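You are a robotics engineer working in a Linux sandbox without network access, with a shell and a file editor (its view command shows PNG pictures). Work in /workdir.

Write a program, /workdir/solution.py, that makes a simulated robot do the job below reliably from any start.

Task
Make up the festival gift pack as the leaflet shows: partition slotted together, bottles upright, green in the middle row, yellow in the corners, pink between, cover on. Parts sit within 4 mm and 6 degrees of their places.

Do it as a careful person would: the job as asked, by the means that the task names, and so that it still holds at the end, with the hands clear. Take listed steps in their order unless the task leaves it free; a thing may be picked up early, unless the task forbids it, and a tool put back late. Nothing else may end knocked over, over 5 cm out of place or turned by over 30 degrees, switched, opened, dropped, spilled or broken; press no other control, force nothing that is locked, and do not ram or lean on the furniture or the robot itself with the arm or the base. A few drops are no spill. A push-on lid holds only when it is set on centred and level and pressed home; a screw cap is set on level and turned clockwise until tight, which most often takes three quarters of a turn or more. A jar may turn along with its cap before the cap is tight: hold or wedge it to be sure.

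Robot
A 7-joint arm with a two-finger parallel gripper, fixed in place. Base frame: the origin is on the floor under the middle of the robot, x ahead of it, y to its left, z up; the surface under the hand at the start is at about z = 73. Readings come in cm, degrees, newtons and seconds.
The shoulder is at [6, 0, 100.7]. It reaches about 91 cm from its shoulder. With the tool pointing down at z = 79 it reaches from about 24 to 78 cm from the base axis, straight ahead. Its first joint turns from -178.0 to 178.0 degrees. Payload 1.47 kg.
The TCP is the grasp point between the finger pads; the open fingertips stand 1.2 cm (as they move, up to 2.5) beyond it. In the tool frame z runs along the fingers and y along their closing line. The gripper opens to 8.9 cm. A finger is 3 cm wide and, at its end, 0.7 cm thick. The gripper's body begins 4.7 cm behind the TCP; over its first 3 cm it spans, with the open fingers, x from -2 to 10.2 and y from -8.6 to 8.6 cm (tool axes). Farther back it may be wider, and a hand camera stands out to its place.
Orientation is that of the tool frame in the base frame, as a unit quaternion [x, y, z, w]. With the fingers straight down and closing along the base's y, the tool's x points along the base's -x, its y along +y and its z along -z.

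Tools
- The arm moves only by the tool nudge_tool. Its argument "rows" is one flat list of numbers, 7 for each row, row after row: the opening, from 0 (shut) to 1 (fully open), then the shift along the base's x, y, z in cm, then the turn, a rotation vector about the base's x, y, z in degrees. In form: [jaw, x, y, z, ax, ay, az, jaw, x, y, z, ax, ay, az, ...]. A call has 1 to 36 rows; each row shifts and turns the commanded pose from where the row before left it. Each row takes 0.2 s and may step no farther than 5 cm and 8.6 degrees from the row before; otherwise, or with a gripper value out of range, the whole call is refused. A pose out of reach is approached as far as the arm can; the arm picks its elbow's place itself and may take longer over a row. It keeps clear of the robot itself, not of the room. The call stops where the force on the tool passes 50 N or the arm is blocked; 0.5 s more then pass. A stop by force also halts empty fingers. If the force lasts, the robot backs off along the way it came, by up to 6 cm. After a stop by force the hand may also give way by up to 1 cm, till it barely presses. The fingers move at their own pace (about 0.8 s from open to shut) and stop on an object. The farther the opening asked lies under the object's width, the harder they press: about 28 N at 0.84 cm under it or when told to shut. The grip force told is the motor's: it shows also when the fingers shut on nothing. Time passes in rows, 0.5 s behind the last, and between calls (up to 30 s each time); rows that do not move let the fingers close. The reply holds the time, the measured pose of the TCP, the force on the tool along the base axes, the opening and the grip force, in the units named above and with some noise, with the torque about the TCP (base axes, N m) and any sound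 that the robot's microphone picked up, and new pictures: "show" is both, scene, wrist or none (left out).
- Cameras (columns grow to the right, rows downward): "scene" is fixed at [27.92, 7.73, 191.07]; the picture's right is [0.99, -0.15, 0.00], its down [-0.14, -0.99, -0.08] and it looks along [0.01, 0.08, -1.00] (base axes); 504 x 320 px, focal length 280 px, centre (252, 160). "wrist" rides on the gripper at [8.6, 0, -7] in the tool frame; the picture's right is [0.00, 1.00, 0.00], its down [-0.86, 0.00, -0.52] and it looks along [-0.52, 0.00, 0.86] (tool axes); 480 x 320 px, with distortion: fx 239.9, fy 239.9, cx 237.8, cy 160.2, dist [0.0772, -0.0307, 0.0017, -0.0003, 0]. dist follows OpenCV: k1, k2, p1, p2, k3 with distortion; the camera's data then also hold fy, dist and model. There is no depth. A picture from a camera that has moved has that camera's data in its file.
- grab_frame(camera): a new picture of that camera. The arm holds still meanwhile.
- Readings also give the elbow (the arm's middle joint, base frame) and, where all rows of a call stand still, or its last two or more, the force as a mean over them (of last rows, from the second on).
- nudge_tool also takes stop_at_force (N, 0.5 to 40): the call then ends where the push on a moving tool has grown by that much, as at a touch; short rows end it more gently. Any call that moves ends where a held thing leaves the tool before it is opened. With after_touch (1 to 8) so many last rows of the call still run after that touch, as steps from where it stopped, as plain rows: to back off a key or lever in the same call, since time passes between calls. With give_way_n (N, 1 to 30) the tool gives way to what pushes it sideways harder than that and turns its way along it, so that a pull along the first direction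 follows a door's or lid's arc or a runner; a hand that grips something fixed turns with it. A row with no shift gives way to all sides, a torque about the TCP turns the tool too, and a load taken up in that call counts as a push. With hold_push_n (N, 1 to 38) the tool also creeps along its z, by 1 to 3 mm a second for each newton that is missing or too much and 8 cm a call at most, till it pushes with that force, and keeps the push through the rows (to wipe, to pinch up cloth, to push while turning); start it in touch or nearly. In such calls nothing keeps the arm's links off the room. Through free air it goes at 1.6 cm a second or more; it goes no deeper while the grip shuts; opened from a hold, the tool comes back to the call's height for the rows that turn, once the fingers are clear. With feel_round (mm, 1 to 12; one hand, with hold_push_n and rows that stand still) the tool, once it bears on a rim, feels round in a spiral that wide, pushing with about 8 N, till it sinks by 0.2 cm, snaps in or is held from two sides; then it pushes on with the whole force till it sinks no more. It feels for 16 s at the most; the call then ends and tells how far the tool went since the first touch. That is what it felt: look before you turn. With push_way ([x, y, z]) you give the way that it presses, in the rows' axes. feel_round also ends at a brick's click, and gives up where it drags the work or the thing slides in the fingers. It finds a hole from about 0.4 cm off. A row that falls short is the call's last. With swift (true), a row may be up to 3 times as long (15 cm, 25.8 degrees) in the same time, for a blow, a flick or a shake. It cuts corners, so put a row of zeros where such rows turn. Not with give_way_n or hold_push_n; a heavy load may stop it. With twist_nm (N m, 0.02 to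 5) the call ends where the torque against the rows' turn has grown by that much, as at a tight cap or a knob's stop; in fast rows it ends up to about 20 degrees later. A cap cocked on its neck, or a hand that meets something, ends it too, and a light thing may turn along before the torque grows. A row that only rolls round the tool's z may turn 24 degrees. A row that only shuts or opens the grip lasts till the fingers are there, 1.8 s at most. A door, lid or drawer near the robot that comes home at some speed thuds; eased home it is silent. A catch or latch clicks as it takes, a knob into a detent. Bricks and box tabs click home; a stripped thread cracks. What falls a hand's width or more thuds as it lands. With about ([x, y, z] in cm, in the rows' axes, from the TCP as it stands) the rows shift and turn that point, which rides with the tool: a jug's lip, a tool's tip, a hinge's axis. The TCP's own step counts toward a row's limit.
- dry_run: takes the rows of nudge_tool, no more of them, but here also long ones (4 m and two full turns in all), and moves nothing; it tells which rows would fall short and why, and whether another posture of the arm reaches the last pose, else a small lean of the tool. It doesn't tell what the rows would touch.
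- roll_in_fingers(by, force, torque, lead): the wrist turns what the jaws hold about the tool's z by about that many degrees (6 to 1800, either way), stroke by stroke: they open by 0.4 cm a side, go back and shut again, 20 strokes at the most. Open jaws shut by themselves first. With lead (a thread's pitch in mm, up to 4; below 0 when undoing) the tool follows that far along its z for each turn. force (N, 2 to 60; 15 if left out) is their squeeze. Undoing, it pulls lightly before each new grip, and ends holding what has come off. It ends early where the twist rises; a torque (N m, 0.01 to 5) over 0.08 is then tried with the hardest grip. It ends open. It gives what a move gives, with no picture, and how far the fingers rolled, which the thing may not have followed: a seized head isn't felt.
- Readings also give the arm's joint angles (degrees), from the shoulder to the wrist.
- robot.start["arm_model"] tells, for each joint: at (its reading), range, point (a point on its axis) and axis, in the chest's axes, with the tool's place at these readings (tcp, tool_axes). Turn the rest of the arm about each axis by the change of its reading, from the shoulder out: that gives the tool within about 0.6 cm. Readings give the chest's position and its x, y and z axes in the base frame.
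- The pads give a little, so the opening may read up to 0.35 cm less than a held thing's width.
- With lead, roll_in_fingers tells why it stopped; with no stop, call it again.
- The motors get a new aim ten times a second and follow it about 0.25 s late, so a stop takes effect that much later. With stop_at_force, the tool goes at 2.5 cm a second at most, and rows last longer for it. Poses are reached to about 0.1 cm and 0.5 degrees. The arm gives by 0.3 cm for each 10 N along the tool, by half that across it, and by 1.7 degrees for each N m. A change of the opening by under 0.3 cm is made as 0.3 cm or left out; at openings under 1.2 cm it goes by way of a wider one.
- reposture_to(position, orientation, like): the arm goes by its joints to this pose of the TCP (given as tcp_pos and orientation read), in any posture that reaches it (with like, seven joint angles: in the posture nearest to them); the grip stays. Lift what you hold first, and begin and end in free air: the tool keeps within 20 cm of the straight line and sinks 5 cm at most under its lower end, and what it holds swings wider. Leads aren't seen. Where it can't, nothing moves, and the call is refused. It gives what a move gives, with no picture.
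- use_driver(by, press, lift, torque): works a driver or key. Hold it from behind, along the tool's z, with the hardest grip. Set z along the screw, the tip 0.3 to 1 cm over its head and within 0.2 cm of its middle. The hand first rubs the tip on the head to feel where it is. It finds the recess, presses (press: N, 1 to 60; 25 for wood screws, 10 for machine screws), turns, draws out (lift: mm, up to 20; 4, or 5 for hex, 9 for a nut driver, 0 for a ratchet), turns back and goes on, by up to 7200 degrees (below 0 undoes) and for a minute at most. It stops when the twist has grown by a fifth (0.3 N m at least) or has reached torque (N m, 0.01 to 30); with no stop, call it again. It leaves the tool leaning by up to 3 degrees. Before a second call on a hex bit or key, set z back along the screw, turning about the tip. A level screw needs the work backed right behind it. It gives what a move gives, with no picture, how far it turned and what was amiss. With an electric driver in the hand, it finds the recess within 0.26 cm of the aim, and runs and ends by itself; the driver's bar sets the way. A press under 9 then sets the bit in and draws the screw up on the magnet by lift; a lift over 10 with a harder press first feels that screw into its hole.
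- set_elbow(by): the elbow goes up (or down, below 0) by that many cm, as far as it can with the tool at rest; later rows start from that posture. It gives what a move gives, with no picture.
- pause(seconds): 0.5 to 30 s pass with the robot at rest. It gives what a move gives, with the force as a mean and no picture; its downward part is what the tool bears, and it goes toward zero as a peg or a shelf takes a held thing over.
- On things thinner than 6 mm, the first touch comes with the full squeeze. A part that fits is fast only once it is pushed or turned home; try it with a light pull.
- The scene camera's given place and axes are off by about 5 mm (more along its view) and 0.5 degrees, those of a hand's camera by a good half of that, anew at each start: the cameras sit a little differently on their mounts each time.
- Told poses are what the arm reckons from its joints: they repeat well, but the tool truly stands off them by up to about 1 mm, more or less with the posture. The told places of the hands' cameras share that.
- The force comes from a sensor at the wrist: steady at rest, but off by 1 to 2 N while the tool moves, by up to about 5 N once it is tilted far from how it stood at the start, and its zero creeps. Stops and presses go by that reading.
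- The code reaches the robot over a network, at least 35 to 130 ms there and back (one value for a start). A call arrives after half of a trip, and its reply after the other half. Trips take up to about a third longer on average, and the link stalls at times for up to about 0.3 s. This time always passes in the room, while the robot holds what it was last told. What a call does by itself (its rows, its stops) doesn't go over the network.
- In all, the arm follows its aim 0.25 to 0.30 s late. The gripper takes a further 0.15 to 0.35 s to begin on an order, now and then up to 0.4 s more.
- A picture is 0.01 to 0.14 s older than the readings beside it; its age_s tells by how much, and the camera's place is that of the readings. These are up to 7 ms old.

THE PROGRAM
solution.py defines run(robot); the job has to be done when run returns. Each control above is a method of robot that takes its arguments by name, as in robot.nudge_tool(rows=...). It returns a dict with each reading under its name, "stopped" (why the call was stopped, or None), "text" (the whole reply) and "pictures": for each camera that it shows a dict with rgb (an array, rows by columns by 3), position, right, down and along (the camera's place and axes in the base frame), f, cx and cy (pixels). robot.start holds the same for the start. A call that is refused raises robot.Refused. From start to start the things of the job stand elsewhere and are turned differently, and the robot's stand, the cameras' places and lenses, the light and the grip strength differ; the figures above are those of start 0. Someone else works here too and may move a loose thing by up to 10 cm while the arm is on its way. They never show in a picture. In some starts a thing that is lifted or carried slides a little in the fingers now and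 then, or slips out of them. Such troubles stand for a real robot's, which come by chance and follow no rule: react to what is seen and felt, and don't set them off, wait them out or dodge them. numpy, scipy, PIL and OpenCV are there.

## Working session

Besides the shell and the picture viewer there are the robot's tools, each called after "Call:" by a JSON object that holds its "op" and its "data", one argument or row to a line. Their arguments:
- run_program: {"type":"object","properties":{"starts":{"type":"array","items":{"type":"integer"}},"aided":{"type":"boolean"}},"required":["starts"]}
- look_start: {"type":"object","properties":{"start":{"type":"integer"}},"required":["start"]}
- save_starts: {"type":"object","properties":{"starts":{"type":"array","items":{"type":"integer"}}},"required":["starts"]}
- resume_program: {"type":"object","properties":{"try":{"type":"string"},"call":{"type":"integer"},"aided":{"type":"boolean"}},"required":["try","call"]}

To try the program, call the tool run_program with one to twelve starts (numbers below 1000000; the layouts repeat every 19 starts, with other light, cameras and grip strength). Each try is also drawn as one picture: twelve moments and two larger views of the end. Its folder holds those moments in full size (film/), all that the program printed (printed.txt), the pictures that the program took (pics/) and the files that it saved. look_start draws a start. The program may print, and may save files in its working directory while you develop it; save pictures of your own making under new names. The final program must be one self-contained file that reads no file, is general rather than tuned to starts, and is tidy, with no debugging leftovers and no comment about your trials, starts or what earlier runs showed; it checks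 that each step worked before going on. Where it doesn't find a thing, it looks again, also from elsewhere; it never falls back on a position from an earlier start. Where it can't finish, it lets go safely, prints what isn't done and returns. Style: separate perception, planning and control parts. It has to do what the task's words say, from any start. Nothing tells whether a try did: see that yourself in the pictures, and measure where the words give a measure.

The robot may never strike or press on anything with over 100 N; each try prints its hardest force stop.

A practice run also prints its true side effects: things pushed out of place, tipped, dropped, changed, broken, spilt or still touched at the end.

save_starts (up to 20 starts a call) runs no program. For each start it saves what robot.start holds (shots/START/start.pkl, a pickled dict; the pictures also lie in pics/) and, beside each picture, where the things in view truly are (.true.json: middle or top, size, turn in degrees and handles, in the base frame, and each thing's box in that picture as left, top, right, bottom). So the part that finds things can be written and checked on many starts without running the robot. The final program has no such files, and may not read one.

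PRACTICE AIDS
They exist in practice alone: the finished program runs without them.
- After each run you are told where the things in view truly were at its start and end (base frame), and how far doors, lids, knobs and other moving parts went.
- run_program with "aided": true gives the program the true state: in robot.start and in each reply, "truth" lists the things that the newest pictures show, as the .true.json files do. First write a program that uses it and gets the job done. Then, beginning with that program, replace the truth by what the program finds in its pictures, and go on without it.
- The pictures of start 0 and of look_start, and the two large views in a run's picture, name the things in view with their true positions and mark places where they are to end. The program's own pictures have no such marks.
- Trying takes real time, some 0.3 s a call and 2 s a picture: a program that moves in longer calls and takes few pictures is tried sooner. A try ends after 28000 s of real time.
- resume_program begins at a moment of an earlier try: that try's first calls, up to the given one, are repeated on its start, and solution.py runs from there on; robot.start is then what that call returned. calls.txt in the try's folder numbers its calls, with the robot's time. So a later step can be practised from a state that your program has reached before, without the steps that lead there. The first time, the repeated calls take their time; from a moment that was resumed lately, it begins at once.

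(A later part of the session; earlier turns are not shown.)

```bash
cd /workdir && cat src/c_plan.py
```

```text
# =============================================================================
# Planning: where the parts go
# =============================================================================
CARRY_HEIGHT = 15.0             # of a carried part's underside, over the table


@dataclass
class Handling:
    """What the hand has to know of a kind of part."""
    height: float
    width: float                # between the shut fingers
    opening: float              # to take it and to let it go, clear of its neighbours
    lift: float                 # how far it has to rise straight up from where it waits
    entry: float                # how far over its seat it can first touch the pack
    slide: float                # how far it may have slid down in the fingers unseen


STRIP = Handling(STRIP_HEIGHT, STRIP_THICKNESS, opening=0.95, lift=7.5, entry=6.0, slide=1.5)
FLAT_STRIP = Handling(STRIP_THICKNESS, STRIP_HEIGHT, opening=6.9, lift=8.0, entry=1.5, slide=1.5)
BOTTLE = Handling(BOTTLE_HEIGHT, 2.9, opening=3.8, lift=14.2, entry=6.0, slide=1.5)
FALLEN_BOTTLE = replace(BOTTLE, width=2 * BOTTLE_RADIUS, opening=6.2)
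COVER = Handling(COVER_HEIGHT, 3.55, opening=6.0, lift=5.0, entry=8.2, slide=0.35)


@dataclass(eq=False)
class Place:
    """Where a part ends up, in the base's frame."""
    kind: str                   # 'long' or 'short' for a strip, a bottle's colour, or 'cover'
    pose: np.ndarray

    @property
    def handling(self):
        return STRIP if self.kind in STRIP_TOPS else BOTTLE if self.kind in COLOURS else COVER

    @property
    def name(self):
        return self.kind + (' strip' if self.handling is STRIP else ' bottle' if self.handling is BOTTLE else '')

    @property
    def drop(self):
        """From the carrying height down to the seat."""
        return CARRY_HEIGHT + self.handling.height - BASE_HEIGHT - self.pose[2, 3]

    def rises(self, part, base):
        """How far a part has to rise to the carrying height: straight up, and in all."""
        whole = (base @ self.pose)[2, 3] + self.drop - part[2, 3]
        return min(self.handling.lift, whole), whole


# A strip's poses in the frame of the cover, whose y axis points toward the robot.
STANDING_ON_COVER = frame((0, COVER_HALF[1] - 2.0, STRIP_HEIGHT))
LEANING_ON_COVER = frame((0, COVER_HALF[1] - 5.0, 0.1)) @ rolled(-35) @ frame((0, 0, STRIP_HEIGHT))


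def lies_flat(strip):
    return 45 < abs(roll_of(strip)) < 135


def upended(strip):
    """The frame in the middle of a strip's lower edge, as if that were its top."""
    return strip @ frame((0, 0, -STRIP_HEIGHT)) @ rolled(180)


def face_of(strip):
    """The frame in the middle of a lying strip, with z out of its upper face."""
    return strip @ frame((0, 0, -STRIP_HEIGHT / 2)) @ rolled(-math.copysign(90, roll_of(strip)))


def jutting_from_cover(strip):
    """The pose, in the cover's frame, in which a lying strip's upper edge juts out toward the robot."""
    return frame((0, COVER_HALF[1] + 2.2, STRIP_THICKNESS / 2)) @ rolled(-90) @ frame(yaw=180 * (roll_of(strip) > 0))


def toppled(top, axis):
    """The pose of a bottle with its top at a point, named so that its y is level and its x points upward."""
    pitch = math.degrees(math.acos(axis[2]))
    return frame(top, math.degrees(math.atan2(-axis[1], -axis[0]))) @ small_move((0, 0, 0, 0, -pitch, 0))


def axis_of(bottle, margin=0.0):
    """Points along a bottle's axis, from a margin under its top to a margin over its foot."""
    return transform(bottle, np.outer(np.linspace(margin, BOTTLE_HEIGHT - margin, 7), (0, 0, -1)))


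def leaflet():
    """The places in the order in which they are filled."""
    def strips(kind, spots, yaw):
        return [Place(kind, frame((x * PITCH, y * PITCH, STRIP_HEIGHT - BASE_DEPTH), yaw)) for x, y in spots]

    def bottles(colour, columns, rows):
        return [Place(colour, frame((x * PITCH, y * PITCH, BOTTLE_HEIGHT - BASE_DEPTH))) for y in rows for x in columns]

    return (strips('long', [(0, 0.5), (0, -0.5)], 0)
            + strips('short', [(0, 0), (1, 0), (-1, 0)], 90)
            + bottles('green', (-0.5, 0.5, -1.5, 1.5), (0,))
            + bottles('pink', (-0.5, 0.5), (1, -1))
            + bottles('yellow', (-1.5, 1.5), (1, -1))
            + [Place('cover', frame((0, 0, COVER_HEIGHT - LEDGE_DEPTH)))])


# =============================================================================
# Planning: poses and paths of the hand
# =============================================================================
TRAVEL_HEIGHT = 25.0            # of the empty hand, over the table
MARGIN = 0.15                   # between the hand and what it passes
UPRIGHT_CAMERA = 29.0           # the lean at which the camera looks straight down
LEANS = range(-24, 25, 8)       # with which a strip can be held


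def hand(position, heading, lean=0.0, roll=0.0):
    """A pose of the tool with the fingers down.

    The camera looks along the heading; a lean swings the fingertips toward the camera's side, a roll sideways.
    """
    turn = Rotation.from_euler('ZXY', [heading, roll, lean], degrees=True) * Rotation.from_quat([0, 1, 0, 0])
    return frame(position, turn=turn)


def at_least(pose, z):
    return raised(pose, max(0.0, z - pose[2, 3]))


def eased(count):
    """Shares of a way, in at least count steps, that begin and end slowly."""
    t = np.linspace(0, 1, max(1, math.ceil(count)) + 1)[1:]
    return t * t * (3 - 2 * t)


def between(start, goal, shares):
    turn = (rotation_of(goal) * rotation_of(start).inv()).as_rotvec()
    return [frame(start[:3, 3] + share * (goal[:3, 3] - start[:3, 3]),
                  turn=Rotation.from_rotvec(share * turn) * rotation_of(start)) for share in shares]


def separation(start, goal):
    """The distance and the angle between two poses."""
    return (np.linalg.norm(goal[:3, 3] - start[:3, 3]),
            math.degrees((rotation_of(goal) * rotation_of(start).inv()).magnitude()))


def straight(start, goal, pace):
    """An eased straight path; pace is the mean length of a step."""
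    length, turn = separation(start, goal)
    return between(start, goal, eased(max(length / pace, turn / 5.0)))


def steady(start, goal, pace):
    """A straight path in even steps."""
    length, turn = separation(start, goal)
    count = max(1, math.ceil(max(length / pace, turn / 8.5)))
    return between(start, goal, np.arange(1, count + 1) / count)


def cheapest_first(options):
    return [option for _, option in sorted(options, key=lambda pair: pair[0])]


def holds_along(kind):
    return np.linspace(-1, 1, 11) * (STRIP_LENGTH[kind] / 2 - 0.9)


@functools.lru_cache
def hand_points(opening):
    """Points all over the fingers, the space between them and the front of the gripper's body, in the tool's frame."""
    knots, thicknesses, widths = FINGER_PROFILE
    backs = np.union1d(knots, np.arange(4.3, 7.1, 0.4))
    fingers = [(x * width, y * (opening / 2 + thickness), FINGERTIP - back)
               for back, thickness, width in zip(backs, np.interp(backs, knots, thicknesses), np.interp(backs, knots, widths))
               for x in (-1, 0, 1) for y in np.linspace(-1, 1, 25)]
    body = itertools.product((-2, 2, 6, 10.2), np.linspace(-1, 1, 7) * min(8.6, opening / 2 + 5.2), (-4.7, -7.7))
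    return np.array(fingers + list(body))


@dataclass
class Grip:
    """How the hand takes a part from above."""
    turn: float                 # the hand's heading in the part's frame
    lean: float
    depth: float                # of the middle of the fingertips, under the part's top
    opening: float
    along: float = 0.0          # from the part's middle
    aside: float = 0.0
    askew: float = 0.0          # the hand's roll about the part's x axis
    lead_in: tuple = ()         # the grips by way of which the open fingers come in

    def pose(self, part):
        tips = hand((self.along, self.aside, -self.depth), self.turn, self.lean)
        return part @ rolled(self.askew) @ tips @ frame((0, 0, -FINGERTIP))

    def way_in(self, part):
        return [grip.pose(part) for grip in (*self.lead_in, self)]

    def hover(self, part, height):
        """The pose from which the fingers set out."""
        first = (*self.lead_in, self)[0]
        return replace(first, depth=first.depth - height).pose(part)

    def held(self, part, tool):
        """The part's pose in the tool's frame, once the fingers have centred it and turned it their way."""
        held = inverse(tool) @ part @ rolled(self.askew)
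        held[1, 3] = 0.0
        return held

    def skewed(self, askew):
        """The grip with the hand rolled about a strip's upper edge, and opened so far that the strip still fits."""
        slant = (self.depth + FINGER_HALF_WIDTH * abs(math.sin(math.radians(self.lean)))) * math.tan(math.radians(askew))
        return replace(self, askew=askew, aside=self.aside - slant / 2, opening=self.opening + abs(slant))


class HeadOnGrip(Grip):
    """A grip to which the hand comes along its fingers, however the part lies."""

    def hover(self, part, height):
        return self.pose(part) @ frame((0, 0, -height))


def edge_grip(turn, lean, along, askew, play=0.9):
    """A grip across the width of a lying strip, in the frame of its face."""
    span, rise, _ = STRIP_HEIGHT * unit(abs(askew))
    return Grip(turn, lean, rise / 2 + 0.1, span + play, along, askew=askew)


class Obstacles:
    """Things that stand in the hand's way, each given by the pose and the half sizes of its top."""

    def __init__(self, blocks):
        self.inverses = inverse(np.array([pose for pose, _ in blocks]))
        self.halves = np.array([half for _, half in blocks])

    def gaps(self, points):
        """How far each of some points keeps from them all."""
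        points = self.inverses[:, :3, :3] @ points.T + self.inverses[:, :3, 3:]
        return np.maximum((np.abs(points[:, :2]) - self.halves[..., None]).max(1), points[:, 2]).min(0)

    def room(self, pose, opening):
        return self.gaps(transform(pose, hand_points(opening))).min()

    def choose(self, grips, part):
        """The first grip that leaves the hand room enough, else the one that leaves it most; None if all collide."""
        best, most = None, -0.03
        for grip in grips:
            if self.room(grip.pose(part), grip.opening) > most:
                poses = grip.way_in(part) + [grip.hover(part, height) for height in (1, 3, 6, 10)]
                room = min(self.room(pose, grip.opening) for pose in poses)
                if room > MARGIN:
                    return grip
                if room > most:
                    best, most = grip, room + 0.02
        return best


class Planner:
    """Chooses poses and paths that suit the arm."""

    def __init__(self, start, camera):
        model = start['arm_model']
        chest = np.array(start['chest position'], float)
        self.camera = camera
        self.angles = np.array(model['at'], float)
        self.axes = np.array(model['axis'], float)
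        self.points = np.array(model['point'], float) + chest
        self.tool = frame(np.array(model['tcp']) + chest, turn=Rotation.from_matrix(np.transpose(model['tool_axes'])))
        self.shoulder, elbow, wrist = self.points[[1, 3, 5]]
        self.arm_length = np.linalg.norm(elbow - self.shoulder) + np.linalg.norm(wrist - elbow)
        x, y, z = transform(inverse(self.tool), wrist)
        self.wrist_back, self.wrist_side = -z, math.hypot(x, y)

    # ---- the arm's reach -----------------------------------------------------
    def bearing(self, position):
        return math.degrees(math.atan2(position[1] - self.shoulder[1], position[0] - self.shoulder[0]))

    def radius(self, position):
        return math.hypot(*(position[:2] - self.shoulder[:2]))

    def around(self, bearing, radius, z):
        return np.array([*self.shoulder[:2], z]) + radius * unit(bearing)

    def homeward(self, position):
        """The heading at which the camera looks back at the robot and the last joint is centred."""
        return self.bearing(position) + 180

    def twist(self, pose):
        return wrap(yaw_of(pose) - self.homeward(pose[:3, 3]))

    def spare_reach(self, pose):
        """How far the arm is from being stretched out."""
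        flange = transform(pose, (0, 0, -self.wrist_back)) - self.shoulder
        along = flange @ pose[:3, 2]
        across = math.sqrt(flange @ flange - along ** 2)
        return self.arm_length - math.hypot(along, across - self.wrist_side)

    def strain(self, poses):
        """How badly a set of poses suits the arm; 0 is best."""
        return max(10 * max(0.0, 4.0 - self.spare_reach(p)) + 0.03 * abs(self.twist(p))
                   + max(0.0, abs(self.twist(p)) - 120) for p in poses)

    def within_reach(self, pose):
        """The pose, drawn toward the robot as far as the arm needs."""
        while self.spare_reach(pose) < 1.5 and self.radius(pose[:3, 3]) > 35:
            pose = shifted(pose, -unit(self.bearing(pose[:3, 3])))
        return pose

    def forward(self, angles):
        pose = self.tool
        for point, axis, change in list(zip(self.points, self.axes, angles - self.angles))[::-1]:
            pose = frame(point, turn=Rotation.from_rotvec(axis * change, degrees=True)) @ frame(-point) @ pose
        return pose

    def posture(self, pose):
        """Joint angles for a pose, with the elbow up."""
        def errors(angles):
            miss = inverse(pose) @ self.forward(angles)
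            return np.r_[miss[:3, 3], 20 * rotation_of(miss).as_rotvec(), 0.05 * angles[2]]
        guess = [self.bearing(pose[:3, 3]), 10, 0, 100, 0, 70, -self.twist(pose)]
        return least_squares(errors, guess, ftol=1e-3, max_nfev=15).x

    def swing(self, start, goal, pace):
        """An eased path round the robot's axis that keeps the last joint within its range."""
        def parts(pose):
            position = pose[:3, 3]
            lean = (rotation_of(pose) * rotation_of(hand((0, 0, 0), yaw_of(pose))).inv()).as_rotvec(degrees=True)
            lean = Rotation.from_euler('z', -yaw_of(pose), degrees=True).apply(lean)
            return np.r_[self.bearing(position), self.radius(position), position[2], self.twist(pose), lean]

        def pose_at(values):
            position = self.around(*values[:3])
            lean = frame(turn=Rotation.from_rotvec(values[4:], degrees=True))
            return frame(position, self.homeward(position) + values[3]) @ lean @ hand((0, 0, 0), 0)

        first, change = parts(start), parts(goal) - parts(start)
        length = np.linalg.norm([math.radians(change[0]) * max(first[1], first[1] + change[1]), *change[1:3]])
        turn = np.linalg.norm([change[0] + change[3], *change[4:]])
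        return [pose_at(first + change * share) for share in eased(max(length / pace, turn / 5.0))]

    # ---- where to look from --------------------------------------------------
    def station(self, point, distance, heading=None, lean=UPRIGHT_CAMERA, roll=0.0):
        """The tool's pose that puts a point in the middle of the picture, as nearly as the arm can."""
        pose = hand((0, 0, 0), self.homeward(point) if heading is None else heading, lean, roll)
        return self.within_reach(shifted(pose, point - transform(pose @ self.camera.mount, (0, 0, distance))))

    def stations_round(self, point, distance, heading=None):
        """Stations for a search: straight over a point, then farther off and on all sides."""
        turned = frame(point, self.bearing(point))
        return [self.station(transform(turned, (outward, aside, 0)), distance + farther, heading)
                for outward, aside, farther in ((0, 0, 0), (0, 7, 2), (0, -7, 2), (-9, 0, 8),
                                                (0, 15, 12), (9, 0, 12), (0, -15, 12))]

    def stations_aslant(self, point, heading=None):
        """Stations that show a point from above and aslant from four sides."""
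        return [self.station(point, 30, heading, lean, roll)
                for lean, roll in ((UPRIGHT_CAMERA, 0), (22, 27), (0, 0), (22, -27), (52, 0))]

    def stations_over_base(self, over, base):
        """Stations from which the base shows past a part that is carried at the pose over."""
        eye = (over @ self.camera.mount)[:3, 3]
        heading = frame(yaw=yaw_of(over))
        shift = base[:3, 3] - transform(heading, (11 * (1 - tilt_of(over) / 35), 0, 0)) - eye
        shift[2] = max(0.0, base[2, 3] + 28 - eye[2])
        return [over] + [self.within_reach(shifted(over, shift + transform(heading, offset)))
                         for offset in ((0, 0, 0), (-6, 0, 8), (-3, 9, 8), (-3, -9, 8))]

    # ---- how to take a part and put it down ----------------------------------
    def way_round(self, place, base, held):
        """The turn about the upright with which a held part goes into its place most easily, and the strain."""
        over = raised(base @ place.pose, place.drop)
        turns = [self.homeward(over[:3, 3]) - yaw_of(over @ inverse(held))] if place.handling is BOTTLE else [0, 180]
        return min((self.strain([over @ frame(yaw=turn) @ inverse(held)]), turn) for turn in turns)[::-1]

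    def effort(self, grip, part, place, base):
        pose = grip.pose(part)
        return (0.15 * abs(grip.lean) + self.strain([pose, raised(pose, place.rises(part, base)[0])])
                + self.way_round(place, base, grip.held(part, pose))[1])

    def easiest(self, grips, part, place, base):
        return min(grips, key=lambda grip: self.effort(grip, part, place, base))

    def strip_grip(self, part, place, base, turns=(0, 180)):
        return self.easiest([Grip(turn, lean, 1.7, STRIP.opening) for turn in turns for lean in LEANS], part, place, base)

    def rack_grips(self, part, place, base):
        """Grips for a strip in the rack, best first. In some the open fingers come in askew and push it aside."""
        plain, options = self.strip_grip(part, place, base), []
        for depth, straddle, askew, aside in itertools.product((1.7, 1.15, 0.85), (0.65, 1.15, 1.7), range(-21, 22, 7),
                                                               (0, 0.1, -0.1, 0.25, -0.25, 0.4, -0.4, 0.55, -0.55)):
            astride = replace(plain, depth=min(straddle, depth), aside=aside)
            entry = replace(astride, aside=np.clip(aside / 2, -0.2, 0.2)).skewed(askew)
            options.append((0.1 * abs(askew) + 3 * abs(aside) - depth - 0.5 * astride.depth,
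                            replace(astride, depth=depth, opening=entry.opening, lead_in=(entry, astride))))
        return cheapest_first(options)

    def face_grips(self, part, kind, cover):
        """Grips over the upper edge of a fallen strip, best first."""
        options = []
        rolls = {np.clip(roll_of(part), -60, 60), *range(-60, 61, 10)}
        for turn, lean, roll in itertools.product((0, 180), LEANS, rolls):
            plain, askew = Grip(turn, lean, 1.7, STRIP.opening), roll - roll_of(part)
            if abs(askew) < 45:
                cost = 0.2 * self.effort(plain.skewed(askew), part, Place(kind, STANDING_ON_COVER), cover) + 0.1 * abs(askew)
                options += [(cost + 0.2 * abs(along) - 2 * depth + 3 * abs(aside),
                             replace(plain, depth=depth, along=along, aside=aside).skewed(askew))
                            for along in holds_along(kind) for depth in (1.7, 1.15, 0.75) for aside in (0, 0.15, -0.15)]
        return (grip for grip in cheapest_first(options) if self.reaches(grip, part))

    def edge_grips(self, face, kind, rest):
        """Grips across the width of a lying strip that is to be laid down near the pose rest, best first.

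        The more level the hand, the better its lower finger catches an edge that rests on the table.
        """
        options = []
        for turn, lean, roll in itertools.product((0, 180), LEANS, range(-49, 50, 7)):
            askew = roll - roll_of(face)
            if abs(askew) < 26:
                for along in holds_along(kind):
                    grip = edge_grip(turn, lean, along, askew)
                    strain = self.strain([grip.pose(face), replace(grip, askew=0).hover(rest, 5)])
                    options.append((0.5 * abs(lean) + 0.6 * abs(roll) + abs(along) + strain, grip))
        return (grip for grip in cheapest_first(options) if self.reaches(grip, face))

    def freeing_shift(self, face, kind, obstacles, bed):
        """The shortest shift that brings a lying strip flat onto its bed, with room to pinch it; None if none does."""
        top, half = bed
        flat = levelled(raised(face, top[2, 3] + STRIP_THICKNESS / 2 - face[2, 3]))
        edges = transform(flat, np.array([(x, y, 0) for x in np.linspace(-0.5, 0.5, 11) for y in (-0.5, 0.5)])
                          * (STRIP_LENGTH[kind], STRIP_HEIGHT, 0))
        least = np.minimum(obstacles.gaps(edges), 0.0) - 0.4
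        pinches = [edge_grip(turn, lean, along, askew, play=1.5) for turn in (0, 180) for along in holds_along(kind)[::2]
                   for lean, askew in ((0, 0), (16, 0), (-16, 0), (0, 21), (0, -21))]
        for length, angle in itertools.product((1.5, 3, 4.5, 6, 8, 11, 14), range(0, 360, 15)):
            shift = length * unit(yaw_of(flat) + angle)
            gaps = np.array([obstacles.gaps(edges + share * shift) for share in (0.25, 0.5, 0.75, 1)])
            goal = shifted(flat, shift)
            borne = (np.abs(transform(inverse(top), goal[:3, 3])[:2]) < np.subtract(half, 0.8)).all()
            if borne and (gaps > least).all() and gaps[-1].min() > -0.1:
                if any(self.reaches(grip, goal) and obstacles.room(grip.pose(goal), grip.opening) > MARGIN for grip in pinches):
                    return shift
        return None

    def touching_grips(self, face, kind, shift):
        """Ways to set the shut fingertips on a lying strip so as to shift it, best first."""
        grips = [Grip(turn, lean, -0.8, 0.0, along) for turn in range(0, 360, 90) for lean in LEANS for along in holds_along(kind)]
        return cheapest_first([(0.3 * abs(grip.lean) + abs(grip.along)
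                                + self.strain([grip.pose(face), grip.pose(shifted(face, shift))]), grip) for grip in grips])

    def pushing_grips(self, part, kind, length):
        """Ways to set the shut fingers behind a leaning strip and push it a length along its x, best first."""
        options, roll = [], roll_of(part)
        behind = -math.copysign(STRIP_LENGTH[kind] / 2 + FINGER_HALF_WIDTH, length)
        for turn, lean, down, wide in itertools.product(range(0, 360, 90), LEANS, np.arange(0.5, STRIP_HEIGHT, 0.75), (0, 0.4, 0.8)):
            depth, aside, _ = down * unit(roll) + [1.0, math.copysign(wide, roll), 0]
            start, middle, end = (Grip(turn, lean, depth, 0.0, behind + share * length, aside, -roll) for share in (-0.5, 0.3, 1))
            options.append((0.1 * abs(lean) + 0.5 * abs(down - 3) + 2 * wide + self.strain([start.pose(part), end.pose(part)]),
                            replace(end, lead_in=(start, middle))))
        return (grip for grip in cheapest_first(options) if self.reaches(grip, part))

    def reaches(self, grip, part):
        return min(self.spare_reach(grip.hover(part, 10)), self.spare_reach(raised(grip.pose(part), STRIP.lift))) > 0.5

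    def spot_on_cover(self, cover, poses, held):
        """Of some poses on the cover, also moved along it, the one that a held part gets to most easily."""
        spots = [(0.1 * abs(x), cover @ frame((x, 0, 0)) @ pose) for pose in poses for x in (0, 4, -4, 8, -8)]
        return cheapest_first([(cost + self.strain([raised(spot @ inverse(held), 5)]), spot) for cost, spot in spots])[0]

    def bottle_grip(self, part, place, base):
        """The fingertips stay above the cap's lower edge, where they could catch as they open."""
        turn = self.homeward(part[:3, 3]) - yaw_of(part)
        return self.easiest([Grip(turn, lean, CAP_HEIGHT - 0.25, BOTTLE.opening) for lean in range(0, 31, 6)], part, place, base)

    def side_grips(self, part, leans):
        """Grips round a fallen bottle's body, or else round its cap, that keep it clear of the palm, best first."""
        options = []
        for lean, roll, depth in itertools.product(leans, range(-42, 43, 14), (0.7, *np.arange(5.5, 11.0))):
            along, across, _ = unit(abs(lean))
            if depth * abs(along) + CAP_RADIUS < 5.5:
                cost = 0.7 * abs(depth - 7.5) + 0.3 * max(0, lean - 72) + 0.1 * abs(roll)
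                for reach, play in ((1.3, 1.7), (1.3, 0.9), (0.8, 0.9), (0.5, 0.7)):
                    x, y, _ = -reach * across * unit(roll)
                    opening = 2 * np.interp(depth, *BOTTLE_PROFILE) + play
                    options.append((cost - 2 * reach, HeadOnGrip(roll + 180 * (lean < 0), lean, depth + reach * along, opening, x, y)))
        return self.feasible(options, part)

    def righting_grips(self, part):
        """Grips with which a fallen bottle can be stood up: by the cap while it only leans, else by the body."""
        by_cap = [(0.05 * abs(lean), HeadOnGrip(turn, lean, CAP_HEIGHT - 0.25, 4.6))
                  for turn in (0, 180) for lean in range(-18, 31, 6) if tilt_of(part) < 50]
        return self.feasible(by_cap, part) + self.side_grips(part, range(60, 91, 6))

    def feasible(self, options, part):
        """Of some (cost, grip) pairs, the grips that the arm can get to, best first."""
        poses = [grip.pose(part) for _, grip in options]
        return cheapest_first([(cost + 0.1 * tilt_of(pose) + self.strain([pose]), grip) for (cost, grip), pose in zip(options, poses)
                               if self.reaches(grip, part) and abs(self.twist(pose)) < 160 and pose[2, 2] < -0.7])

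    def spot_on_crate(self, crate, obstacles, grip):
        """A pose in which a bottle can be laid on the crate, side-on to the robot and clear of the others; or None."""
        bearing, options = self.bearing(crate), []
        for turn, x, y in itertools.product((90, -90), (0, 4, -4, 8, -8), (0, 4, -4)):
            axis, middle = unit(bearing + turn), transform(frame(crate, bearing), (x, y, BOTTLE_RADIUS))
            spot = toppled(middle + axis * BOTTLE_HEIGHT / 2, axis)
            if obstacles.gaps(axis_of(spot)).min() > BOTTLE_RADIUS + 2 and obstacles.room(grip.pose(spot), FULL_GAP) > 1.5:
                options.append((0.3 * math.hypot(x, y) + self.strain([grip.pose(spot)]), spot))
        return next(iter(cheapest_first(options)), None)

    def cover_grip(self, part, place, base):
        """The fingers meet two of the knob's ten lobes and stay just off the top."""
        return self.easiest([Grip(turn, lean, -0.45 - FINGER_HALF_WIDTH * math.sin(math.radians(lean)), COVER.opening)
                             for turn in range(0, 360, 36) for lean in range(0, 37, 6)], part, place, base)

    def way_out(self, grip, part, place, base):
        """The corners of the way from a grip up to the carrying height; the wide cover also comes in, past the leaflet."""
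        start = grip.pose(part)
        lifted, clear = (raised(start, rise) for rise in place.rises(part, base))
        clear = self.within_reach(clear)
        position = clear[:3, 3]
        inward = max(0.0, self.radius(position) - self.radius(base[:3, 3]) - 4) if place.handling is COVER else 0.0
        return [start, lifted, clear, shifted(clear, -inward * unit(self.bearing(position)))]
```

```bash
cd /workdir && sed -n 1,480p src/d_ctl.py
```

```text
# =============================================================================
# Control: the arm
# =============================================================================
class Mishap(Exception):
    """A step went wrong in a way that another attempt may mend."""


class OutOfReach(Mishap):
    """The arm fell short of its aim."""


class NotYet(Exception):
    """A step has to wait till other parts are out of the way."""


class GiveUp(Exception):
    """The job can't be carried on."""


@dataclass
class Load:
    """The part in the fingers."""
    handling: Handling
    held: np.ndarray            # its pose in the tool's frame
    way: list                   # the tool's poses by which it came from where it waited


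class Arm:
    """Moves the tool along paths and keeps the latest readings."""

    def __init__(self, robot, camera, planner):
        self.robot, self.camera, self.planner = robot, camera, planner
        self.reply = robot.start
        self.aim = self.pose    # the pose that the arm was last told to hold
        self.opening = self.gap
        self.load = None

    @property
    def pose(self):
        return tool_pose(self.reply)

    @property
    def gap(self):
        return self.reply['finger_gap']

    @property
    def force(self):
        return np.array(self.reply.get('mean force', self.reply['wrist_force']), float)

    def follow(self, path, opening=None, rest=0, look=False, **options):
        """Runs through a path's poses, then stands for rest rows. Tells whether it touched nothing."""
        if opening is not None:
            self.opening = opening
        path = list(path) + [path[-1]] * rest
        while path:
            rows = self.next_rows(path)
            if look and not path:
                options['show'] = 'wrist'
            self.reply = self.robot.nudge_tool(rows=rows, **options)
            self.take_stock(settled=rest >= 2 and not path)
            if self.reply['stopped']:
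                if 'stop_at_force' in options:
                    return False
                raise Mishap(f"the arm was stopped: {self.reply['stopped']}")
        return True

    def next_rows(self, path):
        """Takes as much off the front of a path as one call can run, and moves the aim there."""
        rows = []
        while path and len(rows) < 36:
            steps = steady(self.aim, path[0], 4.9)
            turn = (rotation_of(steps[0]) * rotation_of(self.aim).inv()).as_rotvec(degrees=True)
            rows.append([min(1.0, self.opening / FULL_GAP), *(steps[0][:3, 3] - self.aim[:3, 3]), *turn])
            self.aim = steps[0]
            if len(steps) == 1:
                path.pop(0)
        return [float(value) for row in rows for value in row]

    def take_stock(self, settled):
        """Brings the aim into line with the readings, and notices if the load is gone."""
        length, turn = separation(self.aim, self.pose)
        if turn > (0.6 if settled else 2.0):
            self.aim = self.pose
        elif self.reply['stopped'] or length > (0.13 if settled else 0.8):
            note('resync', length) if not self.reply['stopped'] else None
            self.aim = frame(self.pose[:3, 3], turn=rotation_of(self.aim))
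        if self.load and self.gap < self.load.handling.width / 2:
            self.load = None
            raise Mishap('the part slipped out of the fingers')
        if length > 1.5 and not self.reply['stopped']:
            raise OutOfReach('the arm fell short of its aim')

    def glide(self, goal, pace=2.5, **options):
        self.follow(straight(self.aim, goal, pace), **options)

    def swing(self, goal, pace=2.8, **options):
        self.follow(self.planner.swing(self.aim, goal, pace), **options)

    def rise(self, z):
        """Goes up to a height: straight at first, then as the arm's reach allows."""
        if self.aim[2, 3] < z - 0.5:
            free = raised(self.aim, min(6.0, z - self.aim[2, 3]))
            top = self.planner.within_reach(at_least(free, z))
            try:
                self.follow(straight(self.aim, free, 1.5) + straight(free, top, 2.5))
            except OutOfReach:
                self.glide(top)

    def travel(self, goal):
        """Takes the empty hand through free air, and brings the elbow back up."""
        try:
            self.reply = self.robot.reposture_to(position=goal[:3, 3].tolist(),
                                                 orientation=rotation_of(goal).as_quat().tolist(),
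                                                 like=self.planner.posture(goal).tolist())
        except self.robot.Refused:
            self.swing(goal)
        else:
            self.aim = goal
            self.take_stock(settled=False)

    def view_from(self, pose, opening=None):
        self.swing(pose, 2.2 if self.load else 2.8, opening=opening, rest=2, look=True)
        return self.view()

    def view(self):
        """What the wrist camera showed at the end of the last move."""
        return View(self.camera, self.reply)

    def touches(self, goal, force, pace=0.4):
        """Creeps toward a goal. Tells whether it met something on the way."""
        return not self.follow(steady(self.aim, goal, pace), stop_at_force=force)

    def creep(self, goal):
        """Creeps to a goal, trying once more after a touch. Tells whether it got there, or very nearly."""
        return any(not self.touches(goal, 5.0) or separation(self.pose, goal)[0] < 0.7 for _ in range(2))

    def lower_into(self, seat, slide):
        """Lowers the load till it stands, at most slide over the seat, and presses it home. Tells whether it could."""
        tare, below = self.force, raised(seat, -0.5)
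        for _ in range(8):
            top = at_least(below, self.aim[2, 3])
            near = raised(below, min(top[2, 3] - below[2, 3], 0.9))
            if self.follow([top] + steady(top, near, 0.35) + steady(near, below, 0.15), stop_at_force=3.5):
                return False
            note('down', self.pose[:3, 3] - seat[:3, 3])
            if self.pose[2, 3] - seat[2, 3] < slide:
                return self.press(raised(below, -0.2), tare)
            if not self.ease_past(tare):
                return False
            below[:2, 3] = self.aim[:2, 3]
        return False

    def press(self, goal, tare):
        """Presses the load down lightly, and eases off again. Tells whether it was borne."""
        if self.touches(goal, 7.0, 0.15):
            return True
        borne = self.force[2] - tare[2] > 3.0
        self.follow([raised(self.aim, self.pose[2, 3] - self.aim[2, 3])])
        return borne

    def ease_past(self, tare):
        """Presses lightly on what the load has caught on and yields sideways. Tells whether it came free."""
        step = np.array([0, 0, -0.12])
        for _ in range(7):
            self.follow([shifted(self.aim, step)], rest=3)
            push = self.force - tare
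            note('  press', self.pose[:3, 3], push, self.reply['torque'])
            if step[2] < 0 and push[2] < 0.7 and np.linalg.norm(push[:2]) < 1.0:
                return True
            step = np.r_[np.clip(0.06 * push[:2], -0.1, 0.1), -0.12 if push[2] < 2.8 else 0.0 if push[2] < 4.0 else 0.08]
        return False

    def let_go(self):
        opening, self.load = self.load.handling.opening, None
        try:
            self.follow([self.aim], opening, rest=3)
        except Mishap:          # a stop halts the fingers too
            self.follow([self.aim], opening, rest=3)


# =============================================================================
# Control: looking for things
# =============================================================================
class Lookout:
    """Takes the camera about and keeps track of where things are."""

    def __init__(self, arm, places):
        self.arm, self.camera, self.planner = arm, arm.camera, arm.planner
        self.cells = [place for place in places if place.handling is BOTTLE]
        self.table = TABLE_Z
        self.base = self.rack = self.cover = None
        self.crate = None       # the middle of the board that the bottles wait on
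        self.racked = []        # (kind, pose) of the strips that were last seen in the rack
        self.slotted = []       # the places that hold their strips
        self.waiting = []       # (colour, pose) of the bottles that aren't packed yet
        self.packed = {}        # for each cell that holds its bottle, the bottle's pose in the base's frame
        self.fallen = {}        # for a colour, the pose of a bottle that lies where it can't be got at yet
        self.twists = itertools.cycle((0, 30, -30))     # each count of the bottles is made from other sides

    @property
    def bottles(self):
        """(colour, pose) of all of the bottles that are known to stand."""
        return self.waiting + [(cell.kind, self.base @ pose) for cell, pose in self.packed.items()]

    def lacks(self, colour):
        return sum(other == colour for other, _ in self.bottles) < BOTTLES_PER_COLOUR

    def point(self, position, height):
        return np.array([*position[:2], self.table + height])

    def fly_over(self, pose):
        """Takes the empty hand over the top of everything till it is above a pose."""
        self.arm.rise(self.table + TRAVEL_HEIGHT)
        self.arm.travel(self.planner.within_reach(at_least(pose, self.table + TRAVEL_HEIGHT)))

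    def go_to(self, pose, opening):
        self.fly_over(pose)
        self.arm.swing(pose, opening=opening, rest=2)

    def visit(self, stations, opening=None):
        """Takes the empty hand to each station, and yields the views."""
        self.fly_over(stations[0])
        for station in stations:
            try:
                yield self.arm.view_from(station, opening)
            except OutOfReach:
                yield self.arm.view_from(self.arm.aim)

    def survey(self):
        """Looks along the table till it has seen the base, the cover, the strips and the bottles."""
        self.arm.rise(self.table + 39)
        views, caps, racks = [], [], []
        for bearing in (40, 0, 80, -40, 20, 60, 120, -20, 100):
            station = self.planner.station(self.planner.around(bearing, 56, self.table), 54)
            view, = self.visit([station], FULL_GAP)
            views.append(view)
            self.camera.balance([seen.raw for seen in views])
            if self.base is None and (found := find_base(view, self.table + BASE_HEIGHT)):
                self.base = found.pose
            if self.cover is None and (found := find_cover(view, self.table + BOARD + COVER_HEIGHT)):
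                self.cover = found.pose
            if found := find_rack(view, self.table + BOARD + STRIP_HEIGHT):
                racks.append(found)
            caps += [f.pose[:3, 3] for _, f in find_caps([view], *view.footprint(self.table + BOARD + BOTTLE_HEIGHT))]
            if len(views) >= 3 and self.base is not None and self.cover is not None and racks and len(caps) >= 10:
                self.rack = max(racks, key=lambda rack: rack[0])[1]
                self.crate = np.median([cap for cap in caps if apart(frame(cap), self.base) > 15] or caps, 0)
                return
        raise GiveUp('not all of the parts could be found')

    def calibrate(self):
        """Learns the camera's true seat and the table's height from the empty base."""
        for _ in range(3):
            centre, stations = self.base[:3, 3], []
            for twist, lean, distance, aside in ((0, 0, 33, 0), (80, 0, 33, 7), (80, 29, 29, -7), (0, 29, 27, 0),
                                                 (-80, 29, 29, 7), (-80, 0, 33, -7), (0, 15, 34, 9)):
                heading = self.planner.homeward(centre) + twist
                stations.append(self.planner.station(centre + aside * unit(heading + 90), distance, heading, lean))
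            found = calibrate(self.camera, list(self.visit(stations)), self.base)
            note('calibrated', self.camera.correction, found)
            if found.holds(0.85):
                self.base, self.table = found.pose, found.pose[2, 3] - BASE_HEIGHT
                return
            self.camera.correction = np.zeros(6)
            self.seek_base()
        raise GiveUp('the base could not be measured')

    # ---- the base ------------------------------------------------------------
    def fit_base(self, views, guess):
        """The base's fit near a guess, allowing for all that is known to hide it."""
        load = self.arm.load
        through_cover = load is not None and load.handling is COVER
        for view in views:
            view.bottles = [pose for _, pose in self.waiting]
            if through_cover:
                view.cover = view.tool @ load.held
            elif load and load.handling is BOTTLE:
                view.bottles.append(view.tool @ load.held)
        caps = self.packed.values()
        shape = CapShape([cap[:3, 3] for cap in caps]) if through_cover else BaseShape(caps)
        found = fit(views, shape, guess, (0.5, 0.5, 0, 0, 0, 2))
        note('base', found)
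        return found

    def update_base(self, views):
        """Measures the base where it was, or wherever else the last view shows it. Tells whether it could."""
        def sure(candidate):
            return candidate.holds(0.5, 30) and candidate.doubt[:2].max() < 0.04

        found = self.fit_base(views, self.base)
        if not sure(found) and (elsewhere := find_base(views[-1], self.base[2, 3], yaw_of(self.base), self.packed.values())):
            found = self.fit_base(views[-1:], raised(elsewhere.pose, self.base[2, 3] - elsewhere.pose[2, 3]))
        if sure(found):
            self.base = found.pose
        return sure(found)

    def seek_base(self):
        stations = self.planner.stations_round(self.base[:3, 3], 34)
        if not any(self.update_base([view]) for view in self.visit(stations, FULL_GAP)):
            raise GiveUp('the base could not be found again')

    def in_base(self, pose):
        return (np.abs(transform(inverse(self.base), pose[:3, 3])[:2]) < LIP_HALF).all()

    # ---- the parts that wait -------------------------------------------------
    def board(self):
        """The middle of the top of the board with the rack and the cover; its y axis points to the table's edge."""
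        rack = frame(self.point(self.rack[:3, 3], BOARD), yaw_of(self.rack))
        return nearest_way_round(rack, yaw_of(self.cover)) @ frame((0, -RACK_ON_BOARD, 0))

    def neighbours(self, strip):
        return [(kind, pose) for kind, pose in self.racked if is_another(1.0, strip, [pose])]

    def bears(self, strip):
        """Whether a strip lies on the cover."""
        return (np.abs(transform(inverse(self.cover), face_of(strip)[:3, 3])) < (*COVER_HALF, 1.8)).all()

    def bed(self, strip):
        """The pose and the half sizes of the top on which a lying strip can be slid about."""
        if self.bears(strip):
            return self.cover, COVER_HALF
        return self.board() @ frame((0, BOARD_HALF[1] - 44, -BOARD)), (99, 50)

    def obstacles(self, part, floor=BOARD + COMB, sunk=0.0):
        """What stands round a part, with a floor at a height over the table and the cover sunk by some way."""
        strips = self.neighbours(part) + [(place.kind, self.base @ place.pose) for place in self.slotted]
        walls = [(self.base @ frame(unit(90 * side) * (LIP_HALF[side % 2] + 0.5), 90 * side), (0.5, LIP_HALF[1 - side % 2] + 1.0))
                 for side in range(4)]
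        bottles = [(raised(frame(pose[:3, 3], yaw), -depth), (half, 0.45 * half)) for _, pose in self.bottles
                   for depth, half in ((0, CAP_RADIUS + 0.3), (3.0, BOTTLE_RADIUS)) for yaw in range(0, 180, 45)
                   if apart(pose, part) < 30]
        return Obstacles([(frame(self.point(part[:3, 3], floor)), (99, 99)), (raised(self.board(), -0.4), BOARD_HALF),
                          (raised(self.cover, -sunk), COVER_HALF), (raised(self.cover, KNOB_HEIGHT), (KNOB_RADIUS,) * 2)]
                         + walls + bottles + [(pose, (STRIP_LENGTH[kind] / 2, STRIP_THICKNESS / 2)) for kind, pose in strips])

    def obstacles_over_bed(self, strip):
        """What stands round a lying strip, for fingers that feel their way down to what it lies on."""
        return self.obstacles(strip, floor=-1.0, sunk=0.8 * self.bears(strip))

    def standing_strips(self, kind):
        """Yields the poses of the strips of a kind in the rack, in the order in which they are best taken."""
        centre = self.point(self.rack[:3, 3], BOARD + STRIP_HEIGHT)
        heading = yaw_of(nearest_way_round(self.rack, self.planner.homeward(centre)))
        for k, view in enumerate(self.visit(self.planner.stations_round(centre, 24, heading), FULL_GAP)):
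            half, turn = (6, 6) if k == 0 else (14, 30)
            self.racked = [strip for strip in find_strips(view, frame(centre, heading), (half, half), turn)
                           if not self.in_base(strip[1])]
            note('strips', self.racked)
            if len(self.racked) == STRIP_COUNT:
                self.rack = frame(np.median([pose[:3, 3] for _, pose in self.racked], 0), yaw_of(self.racked[0][1]))
            for pose in sorted((pose for other, pose in self.racked if other == kind), key=lambda pose: -apart(pose, self.cover)):
                close = self.arm.view_from(self.planner.station(pose[:3, 3], 21, yaw_of(pose)))
                found = fit([close], StripShape(kind), pose, (0.5, 0.5, 0, 0, 0, 2), (0.3, 0.15))
                note('strip', found)
                if found.holds(0.4):
                    yield found.pose

    def seek_fallen_strip(self, kind, count):
        """The pose of a strip that has fallen; None if count of its kind stand in the rack, or if none is found."""
        rack, base = self.rack[:3, 3], self.base[:3, 3]
        known = None
        for spot, height in ((rack, 4), ((rack + base) / 2, 4), (base, 4), (self.cover[:3, 3], 10)):
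            views = list(self.visit(self.planner.stations_aslant(self.point(spot, height)), FULL_GAP))
            guesses = []
            if known is None:
                standing, askew = sort_rack(views, frame(self.point(rack, BOARD + STRIP_HEIGHT), yaw_of(self.rack)))
                note('standing', count, ' '.join(k for k, _ in standing))
                if sum(other == kind for other, _ in standing) >= count:
                    return None
                hidden = [strip for strip in self.racked if all(apart(strip[1], pose) > 1.2 for _, pose in standing)]
                self.racked = standing + hidden
                known = [pose for _, pose in self.racked] + [self.base @ place.pose for place in self.slotted]
                guesses = [(0.0, pose) for other, pose in askew if other == kind]
            guesses = [(score, pose) for score, pose in find_fallen_strips(views, kind, self.table) if score > 0.3] + guesses
            note('fallen', guesses)
            for pose in [pose for score, pose in guesses if is_another(score, pose, known)][:3]:
                middle = transform(pose, (0, 0, -STRIP_HEIGHT / 2))
                heading = self.planner.homeward(middle) + wrap(yaw_along(pose) - self.planner.homeward(middle), 180)
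                score, pose = measure_strip(list(self.visit(self.planner.stations_aslant(middle, heading))), kind, pose)
                if pose is not None and is_another(score, pose, known):
                    return pose
        return None

    def count_bottles(self):
        """Lists the upright bottles that aren't packed, looking from more sides while some are missing."""
        crate = frame(self.point(self.crate, BOARD + BOTTLE_HEIGHT))
        heading = self.planner.homeward(self.crate) + next(self.twists)
        views, self.waiting = [], []
        for view in self.visit(self.planner.stations_round(crate[:3, 3] + 10 * unit(heading), 38, heading), FULL_GAP):
            views.append(view)
            if len(views) < 3:
                continue
            for colour, found in find_caps(views[-3:], crate, (40, 40)):
                near = apart(found.pose, crate) < 23 or apart(found.pose, self.base) < 17
                if near and all(apart(found.pose, pose) > 3.5 for _, pose in self.bottles):
                    self.waiting.append((colour, found.pose))
            note('bottles', [(c, p[:3, 3]) for c, p in self.waiting])
            if not any(self.lacks(colour) for colour in COLOURS):
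                break

    def locate_crate(self):
        """Counts the bottles while the crate is full, each time round the middle of those found before."""
        for _ in range(3):
            self.count_bottles()
            if self.waiting:
                self.crate = np.mean([pose[:3, 3] for _, pose in self.waiting], 0)
            if len(self.waiting) >= len(self.cells):
                return

    def seek_stray_bottle(self, colour):
        """The pose of a bottle of a colour that the count has missed, or None."""
        standing = [pose for other, pose in self.bottles if other == colour]

        def maps_of(spot):
            stations = self.planner.stations_aslant(self.point(spot, max(8.0, spot[2] - self.table)))
            return [BottleMap(view, colour, standing) for view in self.visit(stations, FULL_GAP)]

        crate, base = self.point(self.crate, 0), self.point(self.base[:3, 3], 0)
        outward = 12 * unit(self.planner.bearing(crate))
        for spot in ((crate + base) / 2, crate, base, crate + outward, crate - 0.7 * outward, 1.4 * crate - 0.4 * base,
                     self.point(self.cover[:3, 3], 17)):
            maps = maps_of(spot)
            score, pose = find_fallen_bottle(maps, self.point(spot, 0))
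            note('stray', colour, score, transform(pose, (0, 0, -6.2)), pose)
            if score > 0.5:
                middle = transform(pose, (0, 0, -BOTTLE_HEIGHT / 2))
                score, pose = find_fallen_bottle(maps + maps_of(middle), self.point(middle, 0))
                note('stray2', colour, score, transform(pose, (0, 0, -6.2)), pose)
                if score > 0.6 and self.obstacles(pose, floor=0.0).gaps(axis_of(pose, 2.0)).min() > 0.5:
                    return toppled(pose[:3, 3], pose[:3, 2])
        return None

    def is_blocked(self, cell):
        """Whether a fallen bottle lies over a cell."""
        seat = self.base @ cell.pose
        return any(apart(frame(point), seat) < 2 * BOTTLE_RADIUS and point[2] > self.base[2, 3]
                   for pose in self.fallen.values() for point in axis_of(pose))

    def next_bottle(self, colour):
        """Strikes the bottle of a colour that is nearest to the base off the list, and returns its pose."""
        choices = [k for k, (other, _) in enumerate(self.waiting) if other == colour]
        if not choices:
            raise NotYet(f'no {colour} bottle can be got at')
        return self.waiting.pop(min(choices, key=lambda k: apart(self.waiting[k][1], self.base)))[1]

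    def seek_cover(self):
        """Measures the cover, whether it still waits or lies on the pack. Tells whether it could."""
        heights = (BOARD + COVER_HEIGHT, BASE_HEIGHT - LEDGE_DEPTH + COVER_HEIGHT)
        stations = [self.planner.stations_round(self.point(pose[:3, 3], height), 26)
                    for pose, height in zip((self.cover, self.base), heights)]
        for view in self.visit([station for pair in zip(*stations) for station in pair], FULL_GAP):
            for height in heights:
                if found := find_cover(view, self.table + height):
                    note('cover', found)
                    self.cover = nearest_way_round(found.pose, self.planner.bearing(found.pose[:3, 3]) + 90)
                    return True
        return False

    # ---- the parts that were put in ------------------------------------------
    def views_of(self, seat, distance, aside, turn=90):
        """Two views of a pose in the pack, from either side."""
        centre = seat[:3, 3] - 4 * unit(self.planner.bearing(seat[:3, 3]))
        stations = [self.planner.station(centre + side * aside * unit(yaw_of(seat) + turn), distance) for side in (1, -1)]
        return list(self.visit(stations, FULL_GAP))

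    def inspect(self, place):
        """Looks at a place from two sides, and if need be from two more. Tells whether its part sits in it."""
        for distance, aside, turn in ((24, 5, 90), (28, 7, 45)):
            views = self.views_of(self.base @ place.pose, distance, aside, turn)
            if place.handling is not COVER and not self.update_base(views):
                self.seek_base()
            elif place in self.review_cells(views) if place.handling is BOTTLE else self.shows(views, place):
                return True
        self.packed.pop(place, None)
        return False

    def review_pack(self):
        """Looks over all of the cells once more."""
        views = self.views_of(raised(self.base, BOTTLE_HEIGHT - BASE_DEPTH), 27, 4)
        seen = self.review_cells(views) if self.update_base(views) else {}
```

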